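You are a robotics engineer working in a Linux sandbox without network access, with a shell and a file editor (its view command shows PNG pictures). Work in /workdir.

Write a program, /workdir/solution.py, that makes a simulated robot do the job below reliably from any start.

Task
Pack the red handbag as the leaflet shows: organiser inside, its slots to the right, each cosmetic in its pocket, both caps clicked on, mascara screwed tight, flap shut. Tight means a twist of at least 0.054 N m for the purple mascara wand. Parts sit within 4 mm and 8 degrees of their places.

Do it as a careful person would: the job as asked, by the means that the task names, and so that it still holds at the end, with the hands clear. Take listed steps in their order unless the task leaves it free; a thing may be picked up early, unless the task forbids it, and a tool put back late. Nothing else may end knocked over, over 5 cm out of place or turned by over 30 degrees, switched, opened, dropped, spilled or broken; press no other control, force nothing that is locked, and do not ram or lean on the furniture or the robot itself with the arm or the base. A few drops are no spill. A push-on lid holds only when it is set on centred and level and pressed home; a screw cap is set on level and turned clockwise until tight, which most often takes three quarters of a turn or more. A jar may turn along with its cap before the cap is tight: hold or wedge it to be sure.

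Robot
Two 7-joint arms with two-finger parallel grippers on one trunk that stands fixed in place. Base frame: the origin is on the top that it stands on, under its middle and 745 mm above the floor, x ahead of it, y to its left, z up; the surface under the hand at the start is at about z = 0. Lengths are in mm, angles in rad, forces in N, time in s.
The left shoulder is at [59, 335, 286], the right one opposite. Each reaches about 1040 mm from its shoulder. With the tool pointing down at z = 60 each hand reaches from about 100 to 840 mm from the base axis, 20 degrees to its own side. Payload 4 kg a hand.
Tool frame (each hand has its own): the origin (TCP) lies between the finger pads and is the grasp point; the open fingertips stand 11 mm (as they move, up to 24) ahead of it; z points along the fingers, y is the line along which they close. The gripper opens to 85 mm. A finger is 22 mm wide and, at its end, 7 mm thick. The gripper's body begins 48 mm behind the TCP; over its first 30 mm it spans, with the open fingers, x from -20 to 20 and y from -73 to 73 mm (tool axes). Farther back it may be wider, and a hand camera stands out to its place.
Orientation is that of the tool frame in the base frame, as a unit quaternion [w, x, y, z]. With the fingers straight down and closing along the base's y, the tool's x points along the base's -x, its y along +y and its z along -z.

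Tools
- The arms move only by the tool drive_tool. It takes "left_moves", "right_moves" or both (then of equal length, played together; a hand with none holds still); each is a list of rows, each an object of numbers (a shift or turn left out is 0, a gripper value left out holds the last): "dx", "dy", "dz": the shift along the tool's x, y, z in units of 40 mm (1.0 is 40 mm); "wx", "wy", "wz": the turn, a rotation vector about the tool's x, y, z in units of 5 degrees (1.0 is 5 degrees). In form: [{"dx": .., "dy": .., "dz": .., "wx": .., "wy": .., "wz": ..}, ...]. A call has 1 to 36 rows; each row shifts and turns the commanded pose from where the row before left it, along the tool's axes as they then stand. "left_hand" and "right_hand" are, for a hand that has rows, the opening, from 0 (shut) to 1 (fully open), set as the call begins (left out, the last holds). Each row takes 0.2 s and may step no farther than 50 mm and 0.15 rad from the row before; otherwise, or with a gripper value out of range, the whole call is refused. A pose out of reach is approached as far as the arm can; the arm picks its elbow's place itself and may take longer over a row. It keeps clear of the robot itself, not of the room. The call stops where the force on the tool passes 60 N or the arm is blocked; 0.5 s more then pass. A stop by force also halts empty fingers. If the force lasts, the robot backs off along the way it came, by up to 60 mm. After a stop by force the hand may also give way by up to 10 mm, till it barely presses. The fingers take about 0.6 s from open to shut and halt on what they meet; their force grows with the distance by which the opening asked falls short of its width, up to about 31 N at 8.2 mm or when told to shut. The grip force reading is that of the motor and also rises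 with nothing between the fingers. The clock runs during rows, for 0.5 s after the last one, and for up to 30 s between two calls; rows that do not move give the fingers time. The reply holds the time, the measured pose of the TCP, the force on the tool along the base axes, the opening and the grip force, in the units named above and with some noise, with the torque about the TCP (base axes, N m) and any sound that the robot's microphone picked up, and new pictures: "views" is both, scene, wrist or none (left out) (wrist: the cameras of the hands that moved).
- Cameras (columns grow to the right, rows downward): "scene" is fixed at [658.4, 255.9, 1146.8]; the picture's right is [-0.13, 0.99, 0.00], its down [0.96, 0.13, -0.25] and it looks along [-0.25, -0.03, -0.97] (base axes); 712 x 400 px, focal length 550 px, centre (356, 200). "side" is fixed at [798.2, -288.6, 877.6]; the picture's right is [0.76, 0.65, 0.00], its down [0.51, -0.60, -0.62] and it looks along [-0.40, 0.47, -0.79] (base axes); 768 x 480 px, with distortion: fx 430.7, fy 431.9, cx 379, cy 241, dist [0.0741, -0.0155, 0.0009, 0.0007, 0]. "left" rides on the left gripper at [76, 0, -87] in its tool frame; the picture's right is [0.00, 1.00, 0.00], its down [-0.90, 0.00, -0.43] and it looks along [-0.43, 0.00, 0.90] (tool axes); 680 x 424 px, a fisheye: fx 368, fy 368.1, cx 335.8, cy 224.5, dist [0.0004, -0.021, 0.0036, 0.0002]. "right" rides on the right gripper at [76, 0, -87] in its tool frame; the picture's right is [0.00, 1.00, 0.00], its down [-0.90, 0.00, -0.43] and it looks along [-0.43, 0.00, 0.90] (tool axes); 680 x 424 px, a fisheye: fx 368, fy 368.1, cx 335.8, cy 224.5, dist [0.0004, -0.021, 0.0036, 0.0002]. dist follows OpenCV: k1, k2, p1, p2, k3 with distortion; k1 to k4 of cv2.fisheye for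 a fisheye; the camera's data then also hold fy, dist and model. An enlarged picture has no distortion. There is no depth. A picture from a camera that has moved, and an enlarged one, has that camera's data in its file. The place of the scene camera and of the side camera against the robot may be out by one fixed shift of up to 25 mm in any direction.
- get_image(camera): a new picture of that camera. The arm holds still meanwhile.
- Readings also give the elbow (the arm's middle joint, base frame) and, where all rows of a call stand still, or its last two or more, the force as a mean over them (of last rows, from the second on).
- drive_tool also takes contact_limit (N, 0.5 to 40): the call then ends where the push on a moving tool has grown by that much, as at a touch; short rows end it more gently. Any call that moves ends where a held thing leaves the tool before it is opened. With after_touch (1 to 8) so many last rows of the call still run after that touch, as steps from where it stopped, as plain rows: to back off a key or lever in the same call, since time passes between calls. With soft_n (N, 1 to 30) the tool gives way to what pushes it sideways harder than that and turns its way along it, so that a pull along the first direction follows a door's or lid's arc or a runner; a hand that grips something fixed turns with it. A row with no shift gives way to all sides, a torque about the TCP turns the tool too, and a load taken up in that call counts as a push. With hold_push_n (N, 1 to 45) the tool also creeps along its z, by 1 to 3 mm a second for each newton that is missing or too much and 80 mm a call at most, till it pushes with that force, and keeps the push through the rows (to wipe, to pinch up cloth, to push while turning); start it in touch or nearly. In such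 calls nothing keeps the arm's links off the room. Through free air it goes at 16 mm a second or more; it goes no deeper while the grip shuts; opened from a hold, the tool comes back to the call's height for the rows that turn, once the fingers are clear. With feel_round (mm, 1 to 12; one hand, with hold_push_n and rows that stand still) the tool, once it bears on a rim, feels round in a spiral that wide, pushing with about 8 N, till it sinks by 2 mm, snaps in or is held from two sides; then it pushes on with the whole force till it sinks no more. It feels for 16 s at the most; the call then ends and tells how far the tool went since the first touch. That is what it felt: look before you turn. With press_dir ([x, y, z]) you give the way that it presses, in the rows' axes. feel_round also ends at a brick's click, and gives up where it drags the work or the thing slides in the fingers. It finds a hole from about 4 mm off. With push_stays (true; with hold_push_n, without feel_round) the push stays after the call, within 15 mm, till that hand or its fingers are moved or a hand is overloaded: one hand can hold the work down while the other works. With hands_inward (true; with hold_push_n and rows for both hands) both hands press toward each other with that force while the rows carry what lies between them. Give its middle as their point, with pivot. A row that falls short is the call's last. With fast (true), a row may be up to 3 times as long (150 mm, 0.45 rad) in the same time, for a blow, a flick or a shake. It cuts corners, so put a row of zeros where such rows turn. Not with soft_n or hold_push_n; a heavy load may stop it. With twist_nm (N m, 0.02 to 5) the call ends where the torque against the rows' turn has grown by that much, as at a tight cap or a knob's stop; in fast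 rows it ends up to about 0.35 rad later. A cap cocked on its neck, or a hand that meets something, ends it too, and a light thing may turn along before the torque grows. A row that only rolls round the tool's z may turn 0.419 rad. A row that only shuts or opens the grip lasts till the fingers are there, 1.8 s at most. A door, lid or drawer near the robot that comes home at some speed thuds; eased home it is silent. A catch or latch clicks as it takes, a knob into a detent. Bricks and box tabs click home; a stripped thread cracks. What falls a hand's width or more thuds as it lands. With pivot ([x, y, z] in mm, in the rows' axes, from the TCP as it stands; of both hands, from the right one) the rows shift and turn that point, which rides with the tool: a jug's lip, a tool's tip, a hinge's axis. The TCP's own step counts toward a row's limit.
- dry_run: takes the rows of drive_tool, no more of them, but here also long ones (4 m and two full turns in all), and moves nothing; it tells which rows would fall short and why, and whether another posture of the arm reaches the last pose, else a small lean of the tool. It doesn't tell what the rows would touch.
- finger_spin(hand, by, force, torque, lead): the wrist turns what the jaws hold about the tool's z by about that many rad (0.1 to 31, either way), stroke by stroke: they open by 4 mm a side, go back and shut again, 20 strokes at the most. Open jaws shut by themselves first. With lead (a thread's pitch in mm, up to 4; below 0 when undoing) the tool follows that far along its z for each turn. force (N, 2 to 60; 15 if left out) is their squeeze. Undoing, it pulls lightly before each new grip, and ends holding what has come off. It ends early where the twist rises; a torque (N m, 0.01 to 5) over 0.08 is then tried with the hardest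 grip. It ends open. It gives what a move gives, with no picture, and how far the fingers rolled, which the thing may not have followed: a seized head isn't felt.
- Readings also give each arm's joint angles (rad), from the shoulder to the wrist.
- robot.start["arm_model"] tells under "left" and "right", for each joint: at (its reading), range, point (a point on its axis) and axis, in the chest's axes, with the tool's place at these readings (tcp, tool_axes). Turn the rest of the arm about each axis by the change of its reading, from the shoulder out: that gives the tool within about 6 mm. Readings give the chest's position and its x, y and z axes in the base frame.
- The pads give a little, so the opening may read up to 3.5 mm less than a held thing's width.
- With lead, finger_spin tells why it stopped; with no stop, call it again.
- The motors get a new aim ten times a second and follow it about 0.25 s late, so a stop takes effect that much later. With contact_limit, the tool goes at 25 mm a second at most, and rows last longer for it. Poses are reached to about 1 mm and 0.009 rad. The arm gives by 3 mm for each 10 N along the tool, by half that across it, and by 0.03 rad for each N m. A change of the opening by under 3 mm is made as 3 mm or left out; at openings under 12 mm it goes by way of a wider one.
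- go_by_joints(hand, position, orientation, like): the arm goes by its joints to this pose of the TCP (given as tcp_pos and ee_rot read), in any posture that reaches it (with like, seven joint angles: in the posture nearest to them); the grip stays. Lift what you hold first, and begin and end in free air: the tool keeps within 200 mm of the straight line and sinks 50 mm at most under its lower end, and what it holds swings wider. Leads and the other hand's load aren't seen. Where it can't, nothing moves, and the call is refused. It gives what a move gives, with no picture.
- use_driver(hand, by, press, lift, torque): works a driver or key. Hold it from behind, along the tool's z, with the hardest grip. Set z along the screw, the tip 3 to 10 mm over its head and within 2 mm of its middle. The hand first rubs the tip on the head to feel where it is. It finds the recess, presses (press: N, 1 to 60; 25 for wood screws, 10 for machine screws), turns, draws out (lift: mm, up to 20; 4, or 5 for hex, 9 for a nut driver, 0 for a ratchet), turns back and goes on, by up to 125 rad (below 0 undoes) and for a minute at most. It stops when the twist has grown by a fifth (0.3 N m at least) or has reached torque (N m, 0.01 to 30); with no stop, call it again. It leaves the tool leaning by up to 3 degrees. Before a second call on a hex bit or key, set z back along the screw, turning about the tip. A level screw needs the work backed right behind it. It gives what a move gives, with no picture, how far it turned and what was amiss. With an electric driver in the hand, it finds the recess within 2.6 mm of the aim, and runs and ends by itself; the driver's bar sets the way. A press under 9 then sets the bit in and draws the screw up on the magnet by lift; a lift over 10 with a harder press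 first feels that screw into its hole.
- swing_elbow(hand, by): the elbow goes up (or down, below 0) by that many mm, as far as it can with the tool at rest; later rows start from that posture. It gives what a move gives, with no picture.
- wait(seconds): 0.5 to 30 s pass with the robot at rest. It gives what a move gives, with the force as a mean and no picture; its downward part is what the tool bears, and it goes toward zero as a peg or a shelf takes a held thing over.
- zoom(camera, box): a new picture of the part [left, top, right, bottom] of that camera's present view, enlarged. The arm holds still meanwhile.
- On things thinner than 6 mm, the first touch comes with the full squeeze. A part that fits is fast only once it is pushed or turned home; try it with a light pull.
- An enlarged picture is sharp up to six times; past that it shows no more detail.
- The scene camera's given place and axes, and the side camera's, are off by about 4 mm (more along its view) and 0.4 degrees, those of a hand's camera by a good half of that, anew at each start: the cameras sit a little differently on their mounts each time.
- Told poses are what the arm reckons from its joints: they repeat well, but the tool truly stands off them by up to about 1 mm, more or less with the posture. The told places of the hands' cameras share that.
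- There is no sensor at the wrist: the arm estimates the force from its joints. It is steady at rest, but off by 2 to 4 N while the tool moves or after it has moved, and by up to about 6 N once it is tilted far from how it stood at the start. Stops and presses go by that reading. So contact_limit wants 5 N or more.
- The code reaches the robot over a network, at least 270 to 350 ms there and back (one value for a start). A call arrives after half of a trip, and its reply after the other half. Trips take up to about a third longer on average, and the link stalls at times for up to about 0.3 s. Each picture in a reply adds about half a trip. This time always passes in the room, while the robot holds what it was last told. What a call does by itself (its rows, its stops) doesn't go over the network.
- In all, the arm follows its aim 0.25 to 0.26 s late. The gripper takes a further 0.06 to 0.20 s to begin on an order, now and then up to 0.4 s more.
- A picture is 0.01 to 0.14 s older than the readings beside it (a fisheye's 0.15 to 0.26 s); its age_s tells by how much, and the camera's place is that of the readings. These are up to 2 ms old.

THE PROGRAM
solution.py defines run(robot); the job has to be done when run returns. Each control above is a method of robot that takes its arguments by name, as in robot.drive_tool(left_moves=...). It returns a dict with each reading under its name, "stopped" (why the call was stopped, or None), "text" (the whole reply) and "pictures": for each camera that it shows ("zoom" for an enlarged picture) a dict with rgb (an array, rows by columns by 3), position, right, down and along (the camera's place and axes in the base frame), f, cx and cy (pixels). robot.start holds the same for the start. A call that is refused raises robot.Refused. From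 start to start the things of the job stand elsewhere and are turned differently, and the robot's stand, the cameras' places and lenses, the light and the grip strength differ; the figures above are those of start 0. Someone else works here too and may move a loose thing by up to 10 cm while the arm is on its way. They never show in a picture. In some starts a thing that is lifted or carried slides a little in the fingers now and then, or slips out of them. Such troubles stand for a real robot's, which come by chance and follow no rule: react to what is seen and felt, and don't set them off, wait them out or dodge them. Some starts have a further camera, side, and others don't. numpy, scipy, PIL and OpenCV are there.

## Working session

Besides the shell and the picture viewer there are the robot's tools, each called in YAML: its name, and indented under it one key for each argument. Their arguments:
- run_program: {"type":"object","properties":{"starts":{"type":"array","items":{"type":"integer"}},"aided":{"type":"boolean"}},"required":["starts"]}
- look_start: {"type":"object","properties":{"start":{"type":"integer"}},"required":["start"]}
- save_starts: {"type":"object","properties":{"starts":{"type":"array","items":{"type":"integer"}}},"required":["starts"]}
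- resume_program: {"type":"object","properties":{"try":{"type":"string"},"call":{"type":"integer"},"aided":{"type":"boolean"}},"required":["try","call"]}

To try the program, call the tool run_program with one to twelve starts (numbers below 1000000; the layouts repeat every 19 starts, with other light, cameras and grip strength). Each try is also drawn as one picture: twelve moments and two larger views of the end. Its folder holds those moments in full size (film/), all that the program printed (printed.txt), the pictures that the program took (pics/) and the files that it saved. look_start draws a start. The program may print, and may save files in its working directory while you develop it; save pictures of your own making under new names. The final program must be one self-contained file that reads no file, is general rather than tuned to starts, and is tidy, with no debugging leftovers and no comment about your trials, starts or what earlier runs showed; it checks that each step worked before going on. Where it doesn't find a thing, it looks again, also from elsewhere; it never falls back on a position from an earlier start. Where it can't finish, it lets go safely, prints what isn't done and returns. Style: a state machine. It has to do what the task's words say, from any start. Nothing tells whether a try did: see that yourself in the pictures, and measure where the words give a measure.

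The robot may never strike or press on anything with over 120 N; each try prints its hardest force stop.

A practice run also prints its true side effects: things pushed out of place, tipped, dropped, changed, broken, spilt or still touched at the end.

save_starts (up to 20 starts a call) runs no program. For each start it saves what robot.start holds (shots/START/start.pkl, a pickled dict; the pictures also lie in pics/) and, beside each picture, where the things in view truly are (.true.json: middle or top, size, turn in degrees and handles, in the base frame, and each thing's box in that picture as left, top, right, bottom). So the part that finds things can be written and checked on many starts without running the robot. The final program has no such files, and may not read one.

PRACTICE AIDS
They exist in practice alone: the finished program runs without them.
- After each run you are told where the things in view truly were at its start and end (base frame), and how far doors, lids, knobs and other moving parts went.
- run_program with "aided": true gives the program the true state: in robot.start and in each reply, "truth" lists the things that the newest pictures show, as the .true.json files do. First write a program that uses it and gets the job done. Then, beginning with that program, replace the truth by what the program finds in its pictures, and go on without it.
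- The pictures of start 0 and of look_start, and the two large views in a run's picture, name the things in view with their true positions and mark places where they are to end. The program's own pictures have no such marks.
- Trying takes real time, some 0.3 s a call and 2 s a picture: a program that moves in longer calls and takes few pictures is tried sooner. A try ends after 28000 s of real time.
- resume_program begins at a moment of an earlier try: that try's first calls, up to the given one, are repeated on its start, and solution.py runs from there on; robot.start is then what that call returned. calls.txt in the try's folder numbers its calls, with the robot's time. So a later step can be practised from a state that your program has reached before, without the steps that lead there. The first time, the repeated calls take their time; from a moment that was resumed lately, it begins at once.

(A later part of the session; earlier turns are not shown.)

```bash
cd /workdir && wc -l src/*.py dev/*.py && cat src/a_motion.py
```

```text
   248 src/a_motion.py
   189 src/b_view.py
   204 src/c_models.py
   263 src/d_world.py
   303 src/e_hands.py
   509 src/f_job.py
    69 dev/base.py
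    25 dev/cam.py
    55 dev/dv.py
    30 dev/exp.py
    88 dev/hooks.py
    19 dev/kin.py
    18 dev/m1.py
    13 dev/m2.py
     9 dev/m3.py
    18 dev/mont.py
    30 dev/tr.py
  2090 total
"""Packs the handbag as its leaflet shows. Lengths are in mm, angles in rad, forces in N."""
from enum import Enum
from functools import cached_property, lru_cache

import cv2
import numpy as np
from scipy.optimize import least_squares
from scipy.spatial.transform import Rotation

UP = np.array([0.0, 0.0, 1.0])
QUARTER = np.pi / 2


class Trouble(Exception):
    """A step did not work; the state machine decides whether to try it again."""


# ---------------------------------------------------------------- geometry

def rotvec(v):
    return cv2.Rodrigues(np.asarray(v, float))[0]


def unrot(matrix):
    return Rotation.from_matrix(matrix).as_rotvec()


def about_z(angle):
    c, s = np.cos(angle), np.sin(angle)
    return np.array([[c, -s, 0.0], [s, c, 0.0], [0.0, 0.0, 1.0]])


def wrap(angle):
    return (angle + np.pi) % (2 * np.pi) - np.pi


def unit(v):
    v = np.asarray(v, float)
    return v / (np.linalg.norm(v, axis=-1, keepdims=True) + 1e-12)


def at_height(p, z):
    return np.array([p[0], p[1], z], float)


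def heading(angle):
    return np.array([np.cos(angle), np.sin(angle), 0.0])


def bearing(v):
    return float(np.arctan2(v[1], v[0]))


def apart(p, q):
    return float(np.hypot(p[0] - q[0], p[1] - q[1]))


class Place:
    """Where a thing or a hand is: its origin and its axes."""

    def __init__(self, origin, axes=np.eye(3)):
        self.origin, self.axes = np.array(origin, float), np.array(axes, float)

    @classmethod
    def level(cls, p, yaw):
        return cls(p, about_z(yaw))

    @classmethod
    def hand(cls, p, psi, lean=0.0):
        """Fingers down, camera on the side psi; a positive lean swings the fingertips toward the camera."""
        return cls(p, about_z(psi) @ np.diag([1.0, -1.0, -1.0]) @ rotvec([0.0, lean, 0.0]))

    @property
    def yaw(self):
        return bearing(self.axes[:, 0])

    @property
    def psi(self):
        return bearing([-self.axes[1, 1], self.axes[0, 1]])

    @property
    def axis(self):
        return self.axes[:, 2]

    def out(self, q):
        return np.asarray(q, float) @ self.axes.T + self.origin

    def within(self, p):
        return (np.asarray(p, float) - self.origin) @ self.axes

    def shifted(self, by):
        return Place(self.origin + by, self.axes)

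    def raised_to(self, z):
        return Place(at_height(self.origin, z), self.axes)

    def backed(self, by):
        return Place(self.origin - by * self.axis, self.axes)

    def nudged(self, change):
        """Shifted, and turned about its origin, by amounts along its own axes."""
        return Place(self.out(change[:3]), self.axes @ rotvec(change[3:]))

    def __matmul__(self, inner):
        return Place(self.out(inner.origin), self.axes @ inner.axes)

    def inverse(self):
        return Place(self.within(np.zeros(3)), self.axes.T)


def tip_reach(opening):
    """How far the fingertips stand ahead of the TCP at this opening."""
    return float(np.interp(opening, [0, 20, 40, 60, 85], [24.2, 23.8, 22.0, 18.6, 11.0]))


# ---------------------------------------------------------------- arms

class Arm:
    """One arm, moved to poses in the base frame."""

    def __init__(self, robot, side):
        self.robot, self.side = robot, side
        self.reading = robot.start
        model = robot.start["arm_model"][side]
        chest = np.array(robot.start["chest position"], float)
        self.zero = np.array(model["at"])
        self.limits = np.array(model["range"])
        self.points = np.array(model["point"]) + chest
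        self.axes = unit(model["axis"])
        self.tool = Place(np.array(model["tcp"]) + chest, np.array(model["tool_axes"]).T)
        self.shoulder = self.points[1]
        self.sign = 1.0 if side == "right" else -1.0

    def read(self, name):
        return self.reading[f"{self.side}_{name}"]

    @property
    def pose(self):
        w, x, y, z = self.read("ee_rot")
        return Place(self.read("tcp_pos"), Rotation.from_quat([x, y, z, w]).as_matrix())

    @property
    def opening(self):
        return self.read("opening")

    @property
    def lift(self):
        """The upward force on the tool."""
        return self.read("contact_force")[2]

    def heard(self, *sounds):
        lines = [line for line in self.reading["text"].splitlines() if "heard" in line]
        return any(sound in line for sound in sounds for line in lines)

    def ask(self, name, **arguments):
        try:
            return getattr(self.robot, name)(**arguments)
        except self.robot.Refused as refusal:
            raise Trouble(f"{name} was refused: {refusal}") from refusal

    def call(self, name, **arguments):
        self.reading = self.ask(name, **arguments)

    def forward(self, joints):
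        turn, shift = np.eye(3), np.zeros(3)
        for point, axis, angle in zip(self.points, self.axes, joints - self.zero):
            step = rotvec(axis * angle)
            shift = shift + turn @ (point - step @ point)
            turn = turn @ step
        return Place(shift, turn) @ self.tool

    def radial(self, p):
        return bearing(p - self.shoulder)

    def twist(self, pose):
        """The wrist's roll at this pose: zero with the camera facing away from the shoulder."""
        return wrap(pose.psi - self.radial(pose.origin))

    def posture(self, pose):
        """Joint angles with the elbow up for this pose, and by how much they miss it."""
        low, high = self.limits[:, 0] + 0.1, self.limits[:, 1] - 0.1
        wrist = pose.out([0, 0, -300])
        seed = [self.sign * self.radial(wrist), 0.5, 0, 1.7, 0, 0.9, self.sign * wrap(pose.psi - self.radial(wrist))]
        seed = np.clip(seed, low + 1e-3, high - 1e-3)
        weights = np.array([0.1, 0.1, 1.0, 0.1, 0.2, 0.1, 0.05])

        def miss(joints):
            got = self.forward(joints)
            return np.r_[got.origin - pose.origin, 300 * unrot(got.axes @ pose.axes.T), weights * (joints - seed)]

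        fit = least_squares(miss, seed, bounds=(low, high), max_nfev=30)
        return fit.x, float(np.linalg.norm(fit.fun[:6]))

    def may_reach(self, pose):
        return abs(self.twist(pose)) < 2.7 and 270 < np.linalg.norm(pose.out([0, 0, -300]) - self.shoulder) < 730

    def reaches(self, *poses):
        return all(map(self.may_reach, poses)) and all(self.posture(pose)[1] < 1.0 for pose in poses)

    def jump(self, pose):
        """Go by the joints, through free air, into the elbow-up posture."""
        x, y, z, w = Rotation.from_matrix(pose.axes).as_quat()
        self.call("go_by_joints", hand=self.side, position=pose.origin.tolist(), orientation=[w, x, y, z],
                  like=self.posture(pose)[0].tolist())

    def between(self, start, goal, step):
        """Poses along the straight line, turning the way round that keeps the wrist off its stops."""
        yaw = self.twist(goal) - self.twist(start) + wrap(self.radial(goal.origin) - self.radial(start.origin))
        rest = unrot((about_z(yaw) @ start.axes).T @ goal.axes)
        shift = goal.origin - start.origin
        turns = (abs(yaw) + np.linalg.norm(rest)) / min(0.145, 0.012 * step + 0.02)
        count = max(1, int(np.ceil(max(np.linalg.norm(shift) / step, turns))))
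        return [Place(start.origin + share * shift, about_z(share * yaw) @ start.axes @ rotvec(share * rest))
                for share in np.arange(1, count + 1) / count]

    def drive(self, rows, opening=None, **options):
        """Play rows of (shift, turn) in the tool's axes; tell whether none was stopped."""
        moves = [dict(zip(("dx", "dy", "dz", "wx", "wy", "wz"), (np.array(row) / ([40] * 3 + [np.radians(5)] * 3)).tolist()))
                 for row in rows]
        if opening is not None:
            options[f"{self.side}_hand"] = float(np.clip(opening / 85.0, 0.0, 1.0))
        for first in range(0, len(moves), 36):
            self.call("drive_tool", **{f"{self.side}_moves": moves[first:first + 36]}, **options)
            if self.reading["stopped"]:
                return False
        return True

    def follow(self, poses, rest=1, **options):
        """Pass through these poses, a row each, and stand still for some more rows."""
        steps = [a.inverse() @ b for a, b in zip([self.pose] + poses, poses)]
        return self.drive([np.r_[s.origin, unrot(s.axes)] for s in steps] + [np.zeros(6)] * rest, **options)

    def go(self, *goals, step=45.0, **options):
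        """Move along straight lines through the goals; tell whether the last was reached."""
        poses = [self.pose]
        for goal in goals:
            poses += [poses[-1]] * (len(poses) > 1) + self.between(poses[-1], goal, step)
        return self.follow(poses[1:], **options) and self.off(goals[-1]) < 8.0

    def off(self, goal):
        """How far the hand is from the goal, counting 100 mm for each rad."""
        miss = goal.inverse() @ self.pose
        return float(np.linalg.norm(np.r_[miss.origin, 100 * unrot(miss.axes)]))

    def grip(self, opening):
        """Set the jaws and give the opening they came to."""
        self.drive([np.zeros(6)], opening)
        return self.opening
```

```bash
cd /workdir && cat src/b_view.py src/c_models.py
```

```text
# ---------------------------------------------------------------- pictures

CAMERA_AXES = ("right", "down", "along")
MIXED = np.array([[0.3, 0.3, 0.3], [1.0, -1.0, 0.0], [0.5, 0.5, -1.0]])
# Against the grey of the board: hue and how far it may stray (degrees), range of saturation, range of value.
COLOURS = {"red": (350, 18, 0.28, 1.0, 0.06, 1.3), "pink": (343, 16, 0.16, 0.42, 0.55, 3.0),
           "gold": (44, 11.5, 0.32, 1.0, 0.25, 3.0), "orange": (25, 7.5, 0.42, 1.0, 0.3, 3.0),
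           "beige": (22, 11, 0.14, 0.38, 0.3, 3.0), "teal": (178, 22, 0.22, 1.0, 0.15, 3.0),
           "purple": (266, 20, 0.2, 1.0, 0.1, 3.0), "black": (0, 180, 0.0, 0.25, 0.0, 0.45)}
# By how much each colour exceeds its surroundings in red, green and blue.
SENSES = {"gold": [0.5, 0.3, -0.8], "red": [0.9, -0.7, -0.2], "purple": [0.2, -0.8, 0.6], "teal": [-0.9, 0.5, 0.4],
          "orange": [0.8, 0.0, -0.8], "pink": [0.8, -0.8, 0.0], "black": [-0.33, -0.33, -0.33]}


class Camera:
    """What is learnt about a camera: its shift and turn away from where it is told to be, and its grey."""

    def __init__(self, picture):
        self.picture, self.mount = picture, np.zeros(6)
        self.grey, self.balanced = np.median(picture["rgb"].reshape(-1, 3), 0), False


class View:
    """A picture with its camera and with what stood in front of that, as pairs of a thing and its place."""

    def __init__(self, picture, camera, screens=()):
        self.picture, self.camera, self.screens = picture, camera, list(screens)
        self.rgb = cv2.GaussianBlur(picture["rgb"].astype(np.float32), (0, 0), 0.7)
        self.height, self.width = self.rgb.shape[:2]
        self.told_axes = np.array([picture[k] for k in CAMERA_AXES], float)
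        self.told_at = np.array(picture["position"], float)
        self.focal = np.array([picture["f"], picture.get("fy", picture["f"])], float)
        self.centre = np.array([picture["cx"], picture["cy"]], float) - 0.5

    def frame(self, mount=None):
        mount = self.camera.mount if mount is None else mount
        return rotvec(mount[3:]) @ self.told_axes, self.told_at + self.told_axes.T @ mount[:3]

    @property
    def eye(self):
        return self.frame()[1]

    def project(self, points, mount=None):
        axes, eye = self.frame(mount)
        q = (np.asarray(points, float) - eye) @ axes.T
        model, k = self.picture.get("model"), self.picture.get("dist")
        if model == "fisheye":
            r = np.hypot(q[..., 0], q[..., 1]) + 1e-9
            a = np.minimum(np.arctan2(r, q[..., 2]), 1.5)
            flat = q[..., :2] * (a * (1 + k[0] * a**2 + k[1] * a**4 + k[2] * a**6 + k[3] * a**8) / r)[..., None]
        else:
            flat = q[..., :2] / np.maximum(q[..., 2:], 1.0)
            if model == "radial":
                r2 = np.minimum((flat**2).sum(-1, keepdims=True), 2.0)
                flat = flat * (1 + k[0] * r2 + k[1] * r2**2)
        return flat * self.focal + self.centre

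    def rays(self, pixels):
        flat = (np.asarray(pixels, float) - self.centre) / self.focal
        model, k = self.picture.get("model"), self.picture.get("dist")
        seen = np.linalg.norm(flat, axis=-1, keepdims=True) + 1e-9
        a = seen
        for _ in range(8 * bool(model)):
            a = seen / (1 + k[0] * a**2 + k[1] * a**4 + (k[2] * a**6 + k[3] * a**8) * (model == "fisheye"))
        side, ahead = (np.sin(a), np.cos(a)) if model == "fisheye" else (a, np.ones_like(a))
        return unit(np.concatenate([flat / seen * side, ahead], -1) @ self.frame()[0])

    def on_level(self, pixels, z):
        rays, eye = self.rays(pixels), self.eye
        return eye + rays * (z - eye[2]) / np.minimum(rays[..., 2:], -1e-3)

    def shows(self, pixels, margin=3):
        return ((pixels >= margin) & (pixels <= [self.width - 1 - margin, self.height - 1 - margin])).all(-1)

    def sample(self, image, pixels):
        flat = pixels.reshape(len(pixels), -1, 2).astype(np.float32)
        found = cv2.remap(image, flat[..., 0], flat[..., 1], cv2.INTER_LINEAR, borderMode=cv2.BORDER_REPLICATE)
        return found.reshape(pixels.shape[:-1] + image.shape[2:])

    def coloured(self, colour, pixels=None):
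        """Which of these pixels, or of all, have this colour."""
        rgb = self.rgb if pixels is None else self.sample(self.rgb, pixels[:, None])
        hue, saturation, value = cv2.split(cv2.cvtColor((rgb / self.camera.grey).astype(np.float32), cv2.COLOR_RGB2HSV))
        middle, stray, pale, strong, dark, bright = COLOURS[colour]
        mask = (np.abs((hue - middle + 180) % 360 - 180) <= stray) & (pale <= saturation) & (saturation <= strong)
        mask &= (dark <= value) & (value <= bright)
        return mask if pixels is None else mask[:, 0]

    def edges(self, points, tangents, outward, reach, colour):
        """Search across each model edge, reach mm either way, for the best step from outside to this colour.

        With no colour, any step will do.
        Gives the pixels found, the normals, mm per pixel and the height of each step.
        """
        pixels = self.project(points)
        along = unit(self.project(points + 0.2 * tangents) - pixels)
        normals = np.stack([along[:, 1], -along[:, 0]], 1)
        normals *= np.where(((self.project(points + 0.2 * outward) - pixels) * normals).sum(1) < 0, -1, 1)[:, None]
        scale = np.maximum((points - self.eye) @ self.told_axes[2], 20.0) / self.focal[0]
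        half = int(np.clip(np.ceil(reach / np.median(scale)), 2, 70))
        offsets = np.arange(-half - 2, half + 3)
        grid = pixels[:, None] + offsets[None, :, None] * normals[:, None]
        profile = sum(self.sample(self.rgb, grid + k * along[:, None]) for k in (-3, -1.5, 0, 1.5, 3)) / 5
        step = (profile[:, 1:-3] - profile[:, 3:-1]) * 0.7 + (profile[:, :-4] - profile[:, 4:]) * 0.3
        score = np.linalg.norm(step @ MIXED.T, axis=2) if colour is None else step @ SENSES[colour]
        peaks = np.zeros_like(score)
        inner = score[:, 1:-1]
        peaks[:, 1:-1] = inner * ((inner >= score[:, :-2]) & (inner >= score[:, 2:]))
        best = np.clip((peaks * (1 - 0.5 * (offsets[2:-2] / half) ** 2)).argmax(1), 1, score.shape[1] - 2)
        index = np.arange(len(points))
        before, top, after = (score[index, best + k] for k in (-1, 0, 1))
        fine = np.clip(0.5 * (before - after) / np.minimum(before - 2 * top + after, -1e-3), -0.5, 0.5)
        found = pixels + (best - half + fine)[:, None] * normals
        return found, normals, scale, peaks[index, best] * self.shows(found) * self.shows(pixels)


def fit_edges(views, outline, guess, spread, reaches=(4.0, 2.0, 1.0, 0.6), mount_spread=None):
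    """Fit a model's parameters to the edges in the views, and on request the camera's mount with them.

    outline(parameters, view, hide) gives groups of (points, tangents, outward, colour, visible).
    Gives the parameters and the share of the visible outline that lies on an edge.
    """
    guess, spread = np.array(guess, float), np.array(spread, float)
    count, mount = len(guess), views[0].camera.mount
    if mount_spread is not None:
        guess, spread = np.r_[guess, mount], np.r_[spread, mount_spread]
    now, share = np.zeros(len(guess)), 0.0
    for reach in reaches:
        values = guess + now * spread
        found, total = [], 0
        for view in views:
            for number, (points, tangents, outward, colour, visible) in enumerate(outline(values[:count], view, True)):
                keep = np.flatnonzero(visible & view.shows(view.project(points)))
                if len(keep):
                    pixels, normals, scale, height = view.edges(points[keep], tangents[keep], outward[keep], reach, colour)
                    good = height > 2.5
                    weight = np.clip(height / 10.0, 0.3, 1.0)
                    found.append((view, number, keep[good], pixels[good], normals[good], scale[good], weight[good]))
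                    total += len(keep)
        if sum(len(f[2]) for f in found) < 8:
            return values[:count], 0.0
        weights = np.concatenate([f[6] for f in found])
        pixel_size = np.concatenate([f[5] for f in found])

        def misses(x):
            values = guess + x * spread
            trial = values[count:] if mount_spread is not None else None
            groups = {id(view): outline(values[:count], view, False) for view in views}
            return np.concatenate([((view.project(groups[id(view)][number][0][keep], trial) - pixels) * normals).sum(1)
                                   * scale for view, number, keep, pixels, normals, scale, _ in found])

        miss = misses(now)
        slopes = np.stack([(misses(now + 0.01 * e) - miss) / 0.01 for e in np.eye(len(now))], 1)
        change, width = np.zeros(len(now)), np.maximum(0.25 * reach, 0.5 * pixel_size)
        for _ in range(12):
            w = weights / (1 + ((miss + slopes @ change) / width) ** 2) ** 2 / (3.0 * width) ** 2
            change = -np.linalg.solve(slopes.T @ (slopes * w[:, None]) + np.eye(len(now)), slopes.T @ (w * miss) + now)
        now = now + change
        share = float((np.abs(miss + slopes @ change) < np.maximum(0.35, 0.8 * pixel_size)).sum() / total)
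        if mount_spread is not None:
            mount[:] = (guess + now * spread)[count:]
    return (guess + now * spread)[:count], share


def ring(centre, radius, count=36, axes=np.eye(3)):
    """Points, tangents and outward directions of a circle about the third of the axes."""
    a = np.arange(count) * 2 * np.pi / count
    outward = np.cos(a)[:, None] * axes[:, 0] + np.sin(a)[:, None] * axes[:, 1]
    return np.asarray(centre) + radius * outward, np.cross(axes[:, 2], outward), outward


def oblong(centre, half_x, half_y, corner=0.0, counts=(10, 10)):
    """The same for a level rectangle with rounded corners."""
    parts = []
    for k in range(4):
        out, tangent = heading(k * np.pi / 2), heading((k + 1) * np.pi / 2)
        depth, half = (half_x, half_y) if k % 2 == 0 else (half_y, half_x)
        s = (np.arange(counts[k % 2]) + 0.5) / counts[k % 2] * 2 - 1
        points = depth * out + s[:, None] * (half - max(corner, 1.0)) * tangent
        parts.append((points, np.tile(tangent, (len(s), 1)), np.tile(out, (len(s), 1))))
        if corner > 3:
            arc = np.array([heading((k + a) * np.pi / 2) for a in (0.15, 0.38, 0.62, 0.85)])
            parts.append(((depth - corner) * out + (half - corner) * tangent + corner * arc, np.cross(UP, arc), arc))
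    points, tangents, outward = (np.concatenate(p) for p in zip(*parts))
    return points + centre, tangents, outward


def joined(curves):
    return tuple(np.concatenate(p) for p in zip(*curves))
# ---------------------------------------------------------------- the things of the job
# The bag's frame has x toward its front and y toward the right end of the leaflet's drawings.

BOARD_TOP, RIM, BAG_FLOOR = 22.0, 137.0, 28.0
HINGE, FLAP_OPEN, FLAP_LONG, FLAP_LIP = np.array([-46.0, 0.0, 140.0]), np.radians(172.0), 98.8, 66.0
DECK, POCKET_FLOOR, PLAY = 35.0, 7.0, 0.4
FACES = np.array([heading(k * np.pi / 8) for k in range(8)] + [UP])


class Solid:
    """A box with rounded upright edges, which is a cylinder when they are fully round."""

    def __init__(self, half, low, high, corner=0.0, colour=None, at=(0.0, 0.0), frame=Place(np.zeros(3))):
        self.half, self.corner, self.colour = np.array([*half, (high - low) / 2]), corner, colour
        self.place = frame @ Place([*at, (low + high) / 2])
        self.reach = np.abs(FACES) @ (self.half - [corner, corner, 0]) + corner * (FACES[:, 2] == 0)

    def distance(self, q):
        q = np.abs(self.place.within(q)) - self.half + [self.corner, self.corner, 0]
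        x, y, height = q[..., 0], q[..., 1], q[..., 2]
        side = np.hypot(np.maximum(x, 0), np.maximum(y, 0)) + np.minimum(np.maximum(x, y), 0) - self.corner
        return np.hypot(np.maximum(side, 0), np.maximum(height, 0)) + np.minimum(np.maximum(side, height), 0)

    def crossing(self, eye, rays):
        """How far along each ray it enters and leaves; infinitely far where it misses."""
        start, speed = FACES @ self.place.within(eye), rays @ (self.place.axes @ FACES.T) + 1e-12
        span = self.reach / np.abs(speed)
        enters, leaves = (-start / speed - span).max(-1), (-start / speed + span).min(-1)
        return np.where((enters < leaves) & (leaves > 0), enters, np.inf), leaves

    def skin(self, spacing):
        counts = np.maximum(2, 2 * (self.half[1::-1] - self.corner) / spacing).astype(int)
        round_ = self.corner >= self.half[:2].max()
        border = (ring([0, 0, 0], self.corner, max(12, int(5 * self.corner / spacing))) if round_
                  else oblong([0, 0, 0], *self.half[:2], self.corner, counts))[0]
        levels = np.linspace(-self.half[2], self.half[2], 2 + int(2 * self.half[2] / spacing))
        ends = [0.5 * border[::2] + z * UP for z in levels[[0, -1]]]
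        return self.place.out(np.concatenate([border + z * UP for z in levels] + ends))


def disc(radius, low, high, colour=None, at=(0.0, 0.0)):
    return Solid((radius, radius), low, high, radius, colour, at)


class Thing:
    """Something made of solids, described in its own frame with z up and its foot at the origin.

    One that can be packed has holds: where the fingertips go, the hand's turn against it and the width between the pads.
    The first is the one for packing. A tube has a hollow: the height and radius of its mouth.
    """

    holds, hollow = (), None

    def __init__(self, name, colour, solids):
        self.name, self.colour, self.solids = name, colour, solids
        corners = np.concatenate([s.place.out(s.half * (np.indices((2, 2, 2)).reshape(3, -1).T * 2 - 1)) for s in solids])
        self.corners, self.length, self.half = corners, corners[:, 2].max(), np.abs(corners[:, :2]).max(0)
        self.middle = (corners.max(0) + corners.min(0)) / 2
        self.radius = float(np.linalg.norm(corners - self.middle, axis=1).max())

    def distance(self, q):
        return np.min([solid.distance(q) for solid in self.solids], 0)

    def entries(self, eye, rays):
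        return np.array([solid.crossing(eye, rays)[0] for solid in self.solids])

    @cached_property
    def skin(self):
        return np.concatenate([solid.skin(float(np.clip(solid.half.min() / 2, 4, 12))) for solid in self.solids])


class Turned(Thing):
    """A round thing, as sections (from, to, radius at from, radius at to, colour) along its axis."""

    def __init__(self, name, colour, sections, grip, turn, hollow=None):
        super().__init__(name, colour, [disc((r0 + r1) / 2, z0, z1, tint) for z0, z1, r0, r1, tint in sections])
        self.sections, self.hollow = sections, hollow
        self.holds = [(grip * UP, turn, 2 * max(min(r0, r1) for _, z1, r0, r1, _ in sections if z1 > grip))]

    def outline(self, eye):
        """The contour as seen from eye, as groups of (points, tangents, outward, colour, visible)."""
        groups, away, toward = [], max(np.hypot(eye[0], eye[1]), self.half[0] + 0.5), bearing(eye)
        for k, (z0, z1, r0, r1, colour) in enumerate(self.sections):
            share = np.linspace(0, 1, max(2, int((z1 - z0) / 2.5)) + 2)[1:-1, None]
            curves, visible = [], []
            for side in (-1, 1):
                out = heading(toward + side * np.arccos(r0 / away))
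                points = (z0 + share * (z1 - z0)) * UP + r0 * out
                curves.append((points, np.tile(UP, (len(share), 1)), np.tile(out, (len(share), 1))))
                visible.append(np.full(len(share), r0 == r1 and away > r0 + 3))
            below = self.sections[k - 1][3] if k else 0.0
            above = self.sections[k + 1][2] if k + 1 < len(self.sections) else 0.0
            for z, r, face, step in ((z0, r0, -1.0, r0 - below), (z1, r1, 1.0, r1 - above)):
                if step > 1.0:
                    points, tangents, out = ring([0, 0, z - 0.3 * face], r - 0.2, 32)
                    curves.append((points, tangents, out + face * UP))
                    visible.append(((eye - points) * out).sum(1) * (eye[2] - z) * face < 0)
            groups.append((*joined(curves), colour, np.concatenate(visible)))
        return groups


class Slab(Thing):
    """A flat box with rounded edges that stands on its side, long along its x."""

    def __init__(self, name, colour, half, length, rounding=0.0, holds=()):
        super().__init__(name, colour, [Solid(half, 0.0, length, rounding, colour)])
        self.rounding, self.holds = rounding, holds

    def outline(self, eye):
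        core, curves, visible = self.solids[0].half - self.rounding, [], []
        for k in range(3):
            along, first, second = np.roll(np.eye(3), -k, 0)
            s = np.linspace(-1, 1, int(np.clip(core[k] / 1.5, 4, 60)))[:, None] * (core[k] - 1.0)
            for a in (first, -first):
                for b in (second, -second):
                    centre = self.middle + (a + b) * core
                    out = unit(np.cross(along, eye - centre))
                    out *= np.sign(out @ (a + b))
                    curves.append((centre + self.rounding * out + s * along, np.tile(along, (len(s), 1)), np.tile(out, (len(s), 1))))
                    visible.append(np.full(len(s), min(out @ a, out @ b) > 0))
        return [(*joined(curves), self.colour, np.concatenate(visible))]


LIPSTICK = Turned("lipstick", "gold", [(0, 34, 9.5, 9.5, "gold"), (34, 56.5, 6.9, 6.9, "gold"), (56.5, 65, 5.7, 5.7, "red"),
                                       (65, 71, 5.7, 2.0, "red")], 43.0, QUARTER)
MASCARA = Turned("mascara", "purple", [(0, 62, 8.0, 8.0, "purple")], 46.0, QUARTER, hollow=(62.0, 3.5))
PERFUME = Turned("perfume", "teal", [(0, 60, 11.5, 11.5, "teal"), (60, 72, 7.6, 7.6, None), (72, 80, 6.2, 6.2, None)],
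                 44.0, -QUARTER)
SERUM = Turned("serum", "orange", [(0, 50, 14.0, 14.0, "orange"), (50, 55, 13.0, 9.0, "orange"), (55, 69, 9.5, 9.5, None),
                                   (69, 93, 6.0, 6.0, None)], 57.0, QUARTER)
LIPSTICK_CAP = Turned("lipstick cap", "gold", [(0, 42, 9.5, 9.5, "gold")], 28.0, QUARTER, hollow=(0.0, 7.0))
PERFUME_CAP = Turned("perfume cap", "teal", [(0, 26, 11.5, 11.5, "teal")], 10.0, -QUARTER, hollow=(0.0, 7.5))
WAND = Turned("mascara wand", "purple", [(0, 18, 2.6, 2.6, "black"), (18, 48, 1.6, 1.6, "black"), (48, 83, 8.0, 8.0, "purple")],
              69.0, -QUARTER)
CARTON = Slab("highlighter carton", "pink", (23.0, 8.0), 72.0, 0.5, [((0, 0, 54), 0.0, 16.0), ((0, 0, 54), QUARTER, 46.0)])
COMPACT = Slab("blusher compact", "black", (22.0, 6.0), 60.0, 3.8, [((0, -5, 47), -QUARTER, 44.0), ((0, 0, 42), 0.0, 12.0)])
BOARD = Slab("work board", None, (160.0, 380.0), BOARD_TOP)
STAND = Thing("wand stand", None, [disc(22.0, 0.0, 5.0), disc(7.0, 5.0, 54.0)])

POCKETS = {LIPSTICK: -96.0, MASCARA: -64.0, PERFUME: -31.0, SERUM: 33.0, CARTON: 69.0, COMPACT: 101.0}
SEATS = {PERFUME_CAP: (PERFUME, 60.0), LIPSTICK_CAP: (LIPSTICK, 34.0), WAND: (MASCARA, 14.0)}
# The board's own places for the things, in its frame.
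RESTS = {LIPSTICK: (25, -330, 10), MASCARA: (25, -260, 10), PERFUME: (25, -190, 10), LIPSTICK_CAP: (105, -330, 10),
         WAND: (105, -260, 28), PERFUME_CAP: (105, -190, 22), SERUM: (70, 200, 22), CARTON: (-40, 220, 10),
         COMPACT: (-40, 300, 10), STAND: (105, -260, 22)}


class Organiser(Thing):
    holds = [((0, 0, 72), 0.0, 10.0), ((0, 0, 76), QUARTER, 44.0)] + [((0, y, 12), QUARTER, 66.0) for y in (-45, 45, -85, 85)]

    def __init__(self):
        super().__init__("organiser", "beige", [Solid((33.0, 116.0), 0.0, DECK, 16.5, "beige"),
                                                Solid((22.0, 5.0), DECK, 100.0, colour="beige")])
        self.border = oblong([0, 0, DECK], 33.0, 116.0, 16.5, (6, 36))
        self.mouths = joined([oblong([0, y, DECK], *(thing.half + 0.5), counts=(5, 12)) if isinstance(thing, Slab)
                              else ring([0, y, DECK], thing.half[0] + PLAY) for thing, y in POCKETS.items()])

    def outline(self, eye):
        facing_away = ((self.border[0] - eye) * self.border[2]).sum(1) > 0
        return [(*self.mouths, "black", np.ones(len(self.mouths[0]), bool)), (*self.border, None, facing_away)]


class Bag(Thing):
    """The hollow bag, with its flap turned open by this angle."""

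    def __init__(self, flap):
        hinge = Place(HINGE, rotvec([0, -flap, 0]))
        super().__init__("handbag", "red", [Solid((44.2, 123.6), BOARD_TOP, RIM, 28.0, "red"),
                                            Solid((FLAP_LONG / 2, 127.0), -2.5, 2.5, 0.0, "red", (FLAP_LONG / 2, 0), hinge),
                                            Solid((2.5, 127.0), -FLAP_LIP, 0.0, 0.0, "red", (FLAP_LONG - 2.5, 0), hinge)])
        self.inside = Solid((41.2, 120.6), BAG_FLOOR, 2000.0, 25.0)
        self.rim = oblong([0, 0, RIM - 0.7], 44.2, 123.6, 28.0, (10, 40))

    def distance(self, q):
        shell = np.maximum(self.solids[0].distance(q), -self.inside.distance(q))
        return np.min([shell] + [solid.distance(q) for solid in self.solids[1:]], 0)

    def entries(self, eye, rays):
        found, (enters, leaves) = super().entries(eye, rays), self.inside.crossing(eye, rays)
        found[0] = np.where((enters <= found[0]) & (found[0] < leaves), leaves, found[0])
        return found

    def outline(self, eye):
        points, _, outward = self.rim
        return [(*self.rim, "red", (((points - eye) * outward).sum(1) > 0) & (points[:, 0] > -30))]


@lru_cache(maxsize=None)
def hand_shape(opening, with_wrist=True):
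    """The fingers, and the gripper's body, camera and wrist behind them, in the tool's frame."""
    tip, half, solids = tip_reach(opening), opening / 2, []
    for side in (-1, 1):
        for wide, inner, outer, near, far in ((11, half, half + 7, 0, 6.5), (11, half, half + 13.3, 6.5, 40),
                                              (14, half, half + 32, 40, 52), (16, half / 2, half + 44, 52, 72)):
            solids.append(Solid((wide, (outer - inner) / 2), tip - far, tip - near, colour="hand",
                                at=(0, side * (inner + outer) / 2)))
    if with_wrist:
        solids += [Solid((20, 66 + opening / 12), -90, -47), disc(39, -170, -88), disc(47, -360, -170),
                   Solid((13, 18), -128, -84, at=(-43, 0)), Solid((21, 22), -124, -79, at=(81, 0)),
                   Solid((23, 46), -175, -124, at=(63, 0))]
    return Thing("hand", None, solids)


ORGANISER, BAG, SHUT_BAG = Organiser(), Bag(FLAP_OPEN), Bag(0.0)
```

```bash
cd /workdir && cat src/d_world.py
```

```text
# ---------------------------------------------------------------- what is known of the table

FLAT, ON_SIDE = rotvec([QUARTER, 0, 0]), rotvec([0, QUARTER, 0])


def upright(place):
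    return bool(place.axis[2] > 0.9)


def lying(place):
    return bool(abs(place.axis[2]) < 0.5)


def postures(thing):
    """The axes that the thing can have when it rests on a level top."""
    turns = [about_z(angle) for angle in np.radians(np.arange(0, 360, 20))]
    if isinstance(thing, Turned):
        return [np.eye(3)] + [turn @ FLAT for turn in turns]
    if isinstance(thing, Slab):
        return [turn @ tilt for tilt in (np.eye(3), FLAT, ON_SIDE) for turn in turns[:9]]
    return turns


class Patch:
    """The part of a view round a point, as a grid of rays, against which places of a thing are tried."""

    def __init__(self, world, view, thing, centre, radius):
        self.thing, self.eye = thing, view.eye
        sight = unit(centre - self.eye)
        across = unit(np.cross(sight, view.told_axes[1]))
        steps = np.linspace(-radius, radius, int(np.clip(radius, 44, 64)))
        points = centre + (steps[:, None, None] * across + steps[None, :, None] * np.cross(sight, across)).reshape(-1, 3)
        pixels = view.project(points)
        self.rays, self.cell = unit(points - self.eye), (steps[1] - steps[0]) ** 2
        self.colours = sorted({solid.colour for solid in thing.solids} & {thing.colour, "red"})
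        self.depth, theirs = world.depth(self.eye, self.rays, [thing], view.screens)
        shown = view.shows(pixels, 1) & (sight @ view.told_axes[2] > 0.3)
        self.depth[~shown] = 0.0
        self.seen = np.array([view.coloured(colour, pixels) & shown for colour in self.colours])
        self.unexplained = self.seen & np.array([(theirs != colour) & (theirs != "hand") for colour in self.colours])
        self.blobs = cv2.connectedComponents(self.unexplained.any(0).reshape(len(steps), -1).astype(np.uint8))[1].ravel()

    def compare(self, place):
        """The rays that should show the thing's colours if it were there, and those that do in the blobs that it meets."""
        entries = self.thing.entries(place.within(self.eye), self.rays @ place.axes)
        front = entries.min(0) < self.depth
        tints = np.array([str(solid.colour) for solid in self.thing.solids])[entries.argmin(0)]
        met = np.isin(self.blobs, self.blobs[front]) if self.blobs[front].any() else True
        return np.array([front & (tints == colour) for colour in self.colours]), self.seen & front | self.unexplained & met

    def overlap(self, place):
        """The areas, in square mm, where picture and model agree and where either has the colours."""
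        expected, seen = self.compare(place)
        return np.array([(expected & seen).sum(), (expected | seen).sum() * expected.any()]) * self.cell

    def aligned(self, place, limit):
        """The place, shifted on the level by at most limit so that its colour is centred on what is seen."""
        expected, seen = (rays[self.colours.index(self.thing.colour)] for rays in self.compare(place))
        if not expected.any() or not seen.any():
            return place
        here, there = self.rays[expected].mean(0), self.rays[seen].mean(0)
        shift = (place.out(self.thing.middle)[2] - self.eye[2]) * (there / there[2] - here / here[2])
        return place.shifted(shift * min(1.0, limit / (np.linalg.norm(shift) + 1e-9)))


class World:
    """The places of the things that have been found."""

    def __init__(self, shoulders):
        posts = [disc(55.0, 0.0, 70.0), disc(35.0, 0.0, 900.0)] + [disc(52.0, 0.0, s[2] + 50, at=s[:2]) for s in shoulders]
        self.places = {Thing("robot", None, posts): Place(np.zeros(3))}

    def others(self, without):
        return [(thing, place) for thing, place in self.places.items() if thing not in without]

    def inside_board(self, p):
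        """How far the point lies within the board's edge."""
        return float((BOARD.half - np.abs(self.places[BOARD].within(p)[:2])).min()) if BOARD in self.places else -np.inf

    def in_bag(self, p):
        return BAG in self.places and bool(BAG.inside.distance(at_height(self.places[BAG].within(p), RIM)) < 0)

    def supports(self, thing, p, slack):
        """The heights of the tops that the thing may rest on within slack of this point."""
        if isinstance(thing, Bag):
            return [0.0]
        inside = self.inside_board(p)
        heights = [BOARD_TOP] * int(inside > -slack) + [0.0] * int(inside < slack)
        if self.in_bag(p):
            lined = thing is not ORGANISER and ORGANISER in self.places and self.in_bag(self.places[ORGANISER].origin)
            heights.append(BAG_FLOOR + DECK * lined)
        return heights

    @staticmethod
    def resting(thing, axes, p, height):
        """The place of the thing with these axes, on a top of this height, with its middle over p."""
        low = 0.0 if isinstance(thing, Bag) else (thing.corners @ axes.T)[:, 2].min()
        return Place(at_height(p - axes @ thing.middle, height - low), axes)

    def clearance(self, points, without=(), enough=30.0):
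        """The least distance of the points from the things, if that is less than enough."""
        least = enough
        for thing, place in self.others(without):
            q = place.within(points)
            near = (np.abs(q - thing.middle) < np.abs(thing.corners - thing.middle).max(0) + max(least, 0.0)).all(1)
            if near.any():
                least = min(least, thing.distance(q[near]).min())
        return float(least)

    def room(self, points, poses, without=(), enough=30.0):
        """The same, with the table counted in, for points that ride through these poses."""
        for pose in poses:
            moved = pose.out(points)
            enough = self.clearance(moved, without, min(enough, moved[:, 2].min()))
            if enough < 0.0:
                break
        return enough

    def depth(self, eye, rays, without=(), screens=()):
        """How far along each ray the nearest thing is, and its colour."""
        nearest, colours = np.full(len(rays), np.inf), np.full(len(rays), None)
        for thing, place in [*self.others(without), *screens]:
            line = place.out(thing.middle) - eye
            near = np.flatnonzero(line @ line - (rays @ line) ** 2 < thing.radius**2)
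            if len(near):
                entries = thing.entries(place.within(eye), rays[near] @ place.axes)
                closer = entries.min(0) < nearest[near]
                nearest[near[closer]] = entries.min(0)[closer]
                colours[near[closer]] = np.array([solid.colour for solid in thing.solids], object)[entries.argmin(0)[closer]]
        return nearest, colours

    def visible(self, eye, points, without=(), screens=()):
        return self.depth(eye, unit(points - eye), without, screens)[0] > np.linalg.norm(points - eye, axis=1) - 1.5

    def balance(self, view):
        """Learn the camera's grey from the board, once that is in view."""
        if BOARD in self.places and not view.camera.balanced:
            points = self.places[BOARD].out(np.mgrid[-150:151:10, -370:371:10, BOARD_TOP:BOARD_TOP + 1].reshape(3, -1).T)
            pixels = view.project(points)
            keep = view.shows(pixels) & self.visible(view.eye, points, (), view.screens)
            if keep.sum() > 100:
                view.camera.grey = np.median(view.sample(view.rgb, pixels[keep, None])[:, 0], 0)
                view.camera.balanced = True

    def outline(self, thing, place, view, hide):
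        """The thing's contour in the base frame; with hide, less what it or anything else hides."""
        groups, eye = [], place.within(view.eye)
        for points, tangents, outward, colour, visible in thing.outline(eye):
            if hide and visible.any():
                beside = points + 0.8 * outward
                own = thing.entries(eye, unit(beside - eye)).min(0) > np.linalg.norm(beside - eye, axis=1) - 1.5
                visible = visible & own & self.visible(view.eye, place.out(beside), [thing], view.screens)
            groups.append((place.out(points), tangents @ place.axes.T, outward @ place.axes.T, colour, visible))
        return groups

    def fit(self, views, thing, guess, frame, spread, reaches=(4.0, 2.0, 1.0, 0.6), mount_spread=None):
        """Refine a place by the edges; spread is how far it may shift along and turn about the frame's axes.

        Gives the place and the share of its outline that was found.
        """
        free, inner = np.flatnonzero(spread), frame.inverse() @ guess

        def moved(values):
            change = np.zeros(6)
            change[free] = values
            return frame.nudged(change) @ inner

        values, share = fit_edges(views, lambda v, view, hide: self.outline(thing, moved(v), view, hide),
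                                  np.zeros(len(free)), np.array(spread, float)[free], reaches, mount_spread)
        return moved(values), share

    def refit(self, views, thing, guess, reaches=(4.0, 2.0, 1.0, 0.6), mount_spread=None):
        """The same for a thing that rests on a level top."""
        turn = 0.0 if isinstance(thing, Turned) and not lying(guess) else reaches[0] / thing.radius
        spread = [reaches[0], reaches[0], 0, 0, 0, turn]
        return self.fit(views, thing, guess, Place(guess.out(thing.middle)), spread, reaches, mount_spread)

    def hollowness(self, view, thing, place):
        """By what share the middle of the end that faces the camera is darker than its rim, and which end that is."""
        end = thing.length * (place.within(view.eye)[2] > thing.middle[2])
        bore, outer = thing.hollow[1], thing.half[0]
        rim, middle = (np.concatenate([ring([0, 0, end], radius, 24)[0] for radius in radii])
                       for radii in ([(bore + outer) / 2], [0.25 * bore, 0.5 * bore, 0.7 * bore]))
        levels = []
        for points in (place.out(rim), place.out(middle)):
            pixels = view.project(points)
            keep = view.shows(pixels) & self.visible(view.eye, points, [thing], view.screens)
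            if keep.mean() < 0.4:
                return None, end
            levels.append(np.median(view.sample(view.rgb, pixels[keep, None]).sum(-1)))
        return 1.0 - levels[1] / levels[0], end

    def oriented(self, views, thing, place):
        """The place of a tube that is open at one end, turned end for end if its opening is seen at the other."""
        vote = 0.0
        for view in views if thing.hollow else ():
            darker, end = self.hollowness(view, thing, self.refit([view], thing, place)[0])
            if darker is not None:
                vote += (darker - 0.15) * (1 if end == thing.hollow[0] else -1)
        return place @ Place(2 * thing.middle, rotvec([0, np.pi, 0])) if vote < 0 else place

    def patches(self, views, thing, place, margin=22.0):
        return [Patch(self, view, thing, place.out(thing.middle), thing.radius + margin) for view in views]

    @staticmethod
    def agreement(patches, place, slack=3.0):
        """How well the colours bear this place out, from 0 to 1; each view may be off by slack."""
        shared, either = sum(patch.overlap(patch.aligned(place, slack)) for patch in patches)
        return shared / max(either, 1.0) * min(1.0, shared / 120.0)

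    def borne_out(self, views, thing, place, slack=3.0):
        return self.agreement(self.patches(views, thing, place), place, slack)

    def blobs(self, view, thing):
        """The points, at the height of the thing's middle, of patches of its colour that nothing known explains."""
        mask = cv2.morphologyEx(view.coloured(thing.colour).astype(np.uint8), cv2.MORPH_CLOSE, np.ones((3, 3)))
        count, labels, stats, _ = cv2.connectedComponentsWithStats(mask)
        found = []
        for k in np.flatnonzero(stats[1:, 4] >= 12) + 1:
            pixels = np.argwhere(labels == k)[::1 + stats[k, 4] // 400, ::-1].astype(float)
            theirs = self.depth(view.eye, view.rays(pixels), [thing], view.screens)[1]
            new = (theirs != thing.colour) & (theirs != "hand") & ((theirs != "red") | (thing.colour not in ("pink", "black")))
            if new.mean() > 0.3:
                point = view.on_level(pixels[new].mean(0), thing.middle[2])
                area = stats[k, 4] * new.mean() * (np.linalg.norm(point - view.eye) / view.focal[0]) ** 2
                if 0.04 < area / thing.radius**2 < 8.0 and 50 < np.linalg.norm(point[:2]) < 950 and point[0] > -50:
                    found.append((area, point))
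        return [point for _, point in sorted(found, key=lambda blob: -blob[0])[:4]]

    def candidates(self, view, thing, point):
        """The likeliest places of the thing for the blob at this point."""
        patch, trials = Patch(self, view, thing, point, thing.radius + 30.0), []

        def trial(axes, p, height):
            place = self.resting(thing, axes, p, height)
            for _ in range(2):
                place = patch.aligned(place, 60.0)
            return self.agreement([patch], place, 0.0), height, place

        for height in self.supports(thing, point, 40.0):
            found = sorted((trial(axes, point, height) for axes in postures(thing)), key=lambda t: -t[0] - 0.2 * upright(t[2]))
            trials += [entry for entry in found[:3] if entry[0] > 0.25]
        for best in trials:
            for angle in (0.12, 0.06, 0.03) * (lying(best[2]) or not isinstance(thing, Turned)):
                _, height, place = best
                turned = [trial(about_z(a) @ place.axes, place.out(thing.middle), height) for a in (-angle, angle)]
                best = max([best] + turned, key=lambda t: t[0])
            if best[1] in self.supports(thing, best[2].out(thing.middle), 4.0):
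                yield best[2]

    def search(self, views, thing, likely=(), newest=2):
        """The place that best explains the views, and how well it does.

        The likely places are tried, and all that fit a patch of the thing's colour in the newest views.
        """
        best = (None, 0.0)
        for view in views[-newest:]:
            guesses = [(place, 0.0) for point in self.blobs(view, thing) for place in self.candidates(view, thing, point)]
            for place, bonus in guesses + [(place, 0.08) for place in likely]:
                place, share = self.refit([view], thing, place, (4.0 + thing.radius / 30, 2.5, 1.2))
                score = 0.75 * self.borne_out(views, thing, place) + 0.25 * share + bonus
                best = max(best, (place, score), key=lambda entry: entry[1])
        return best
```

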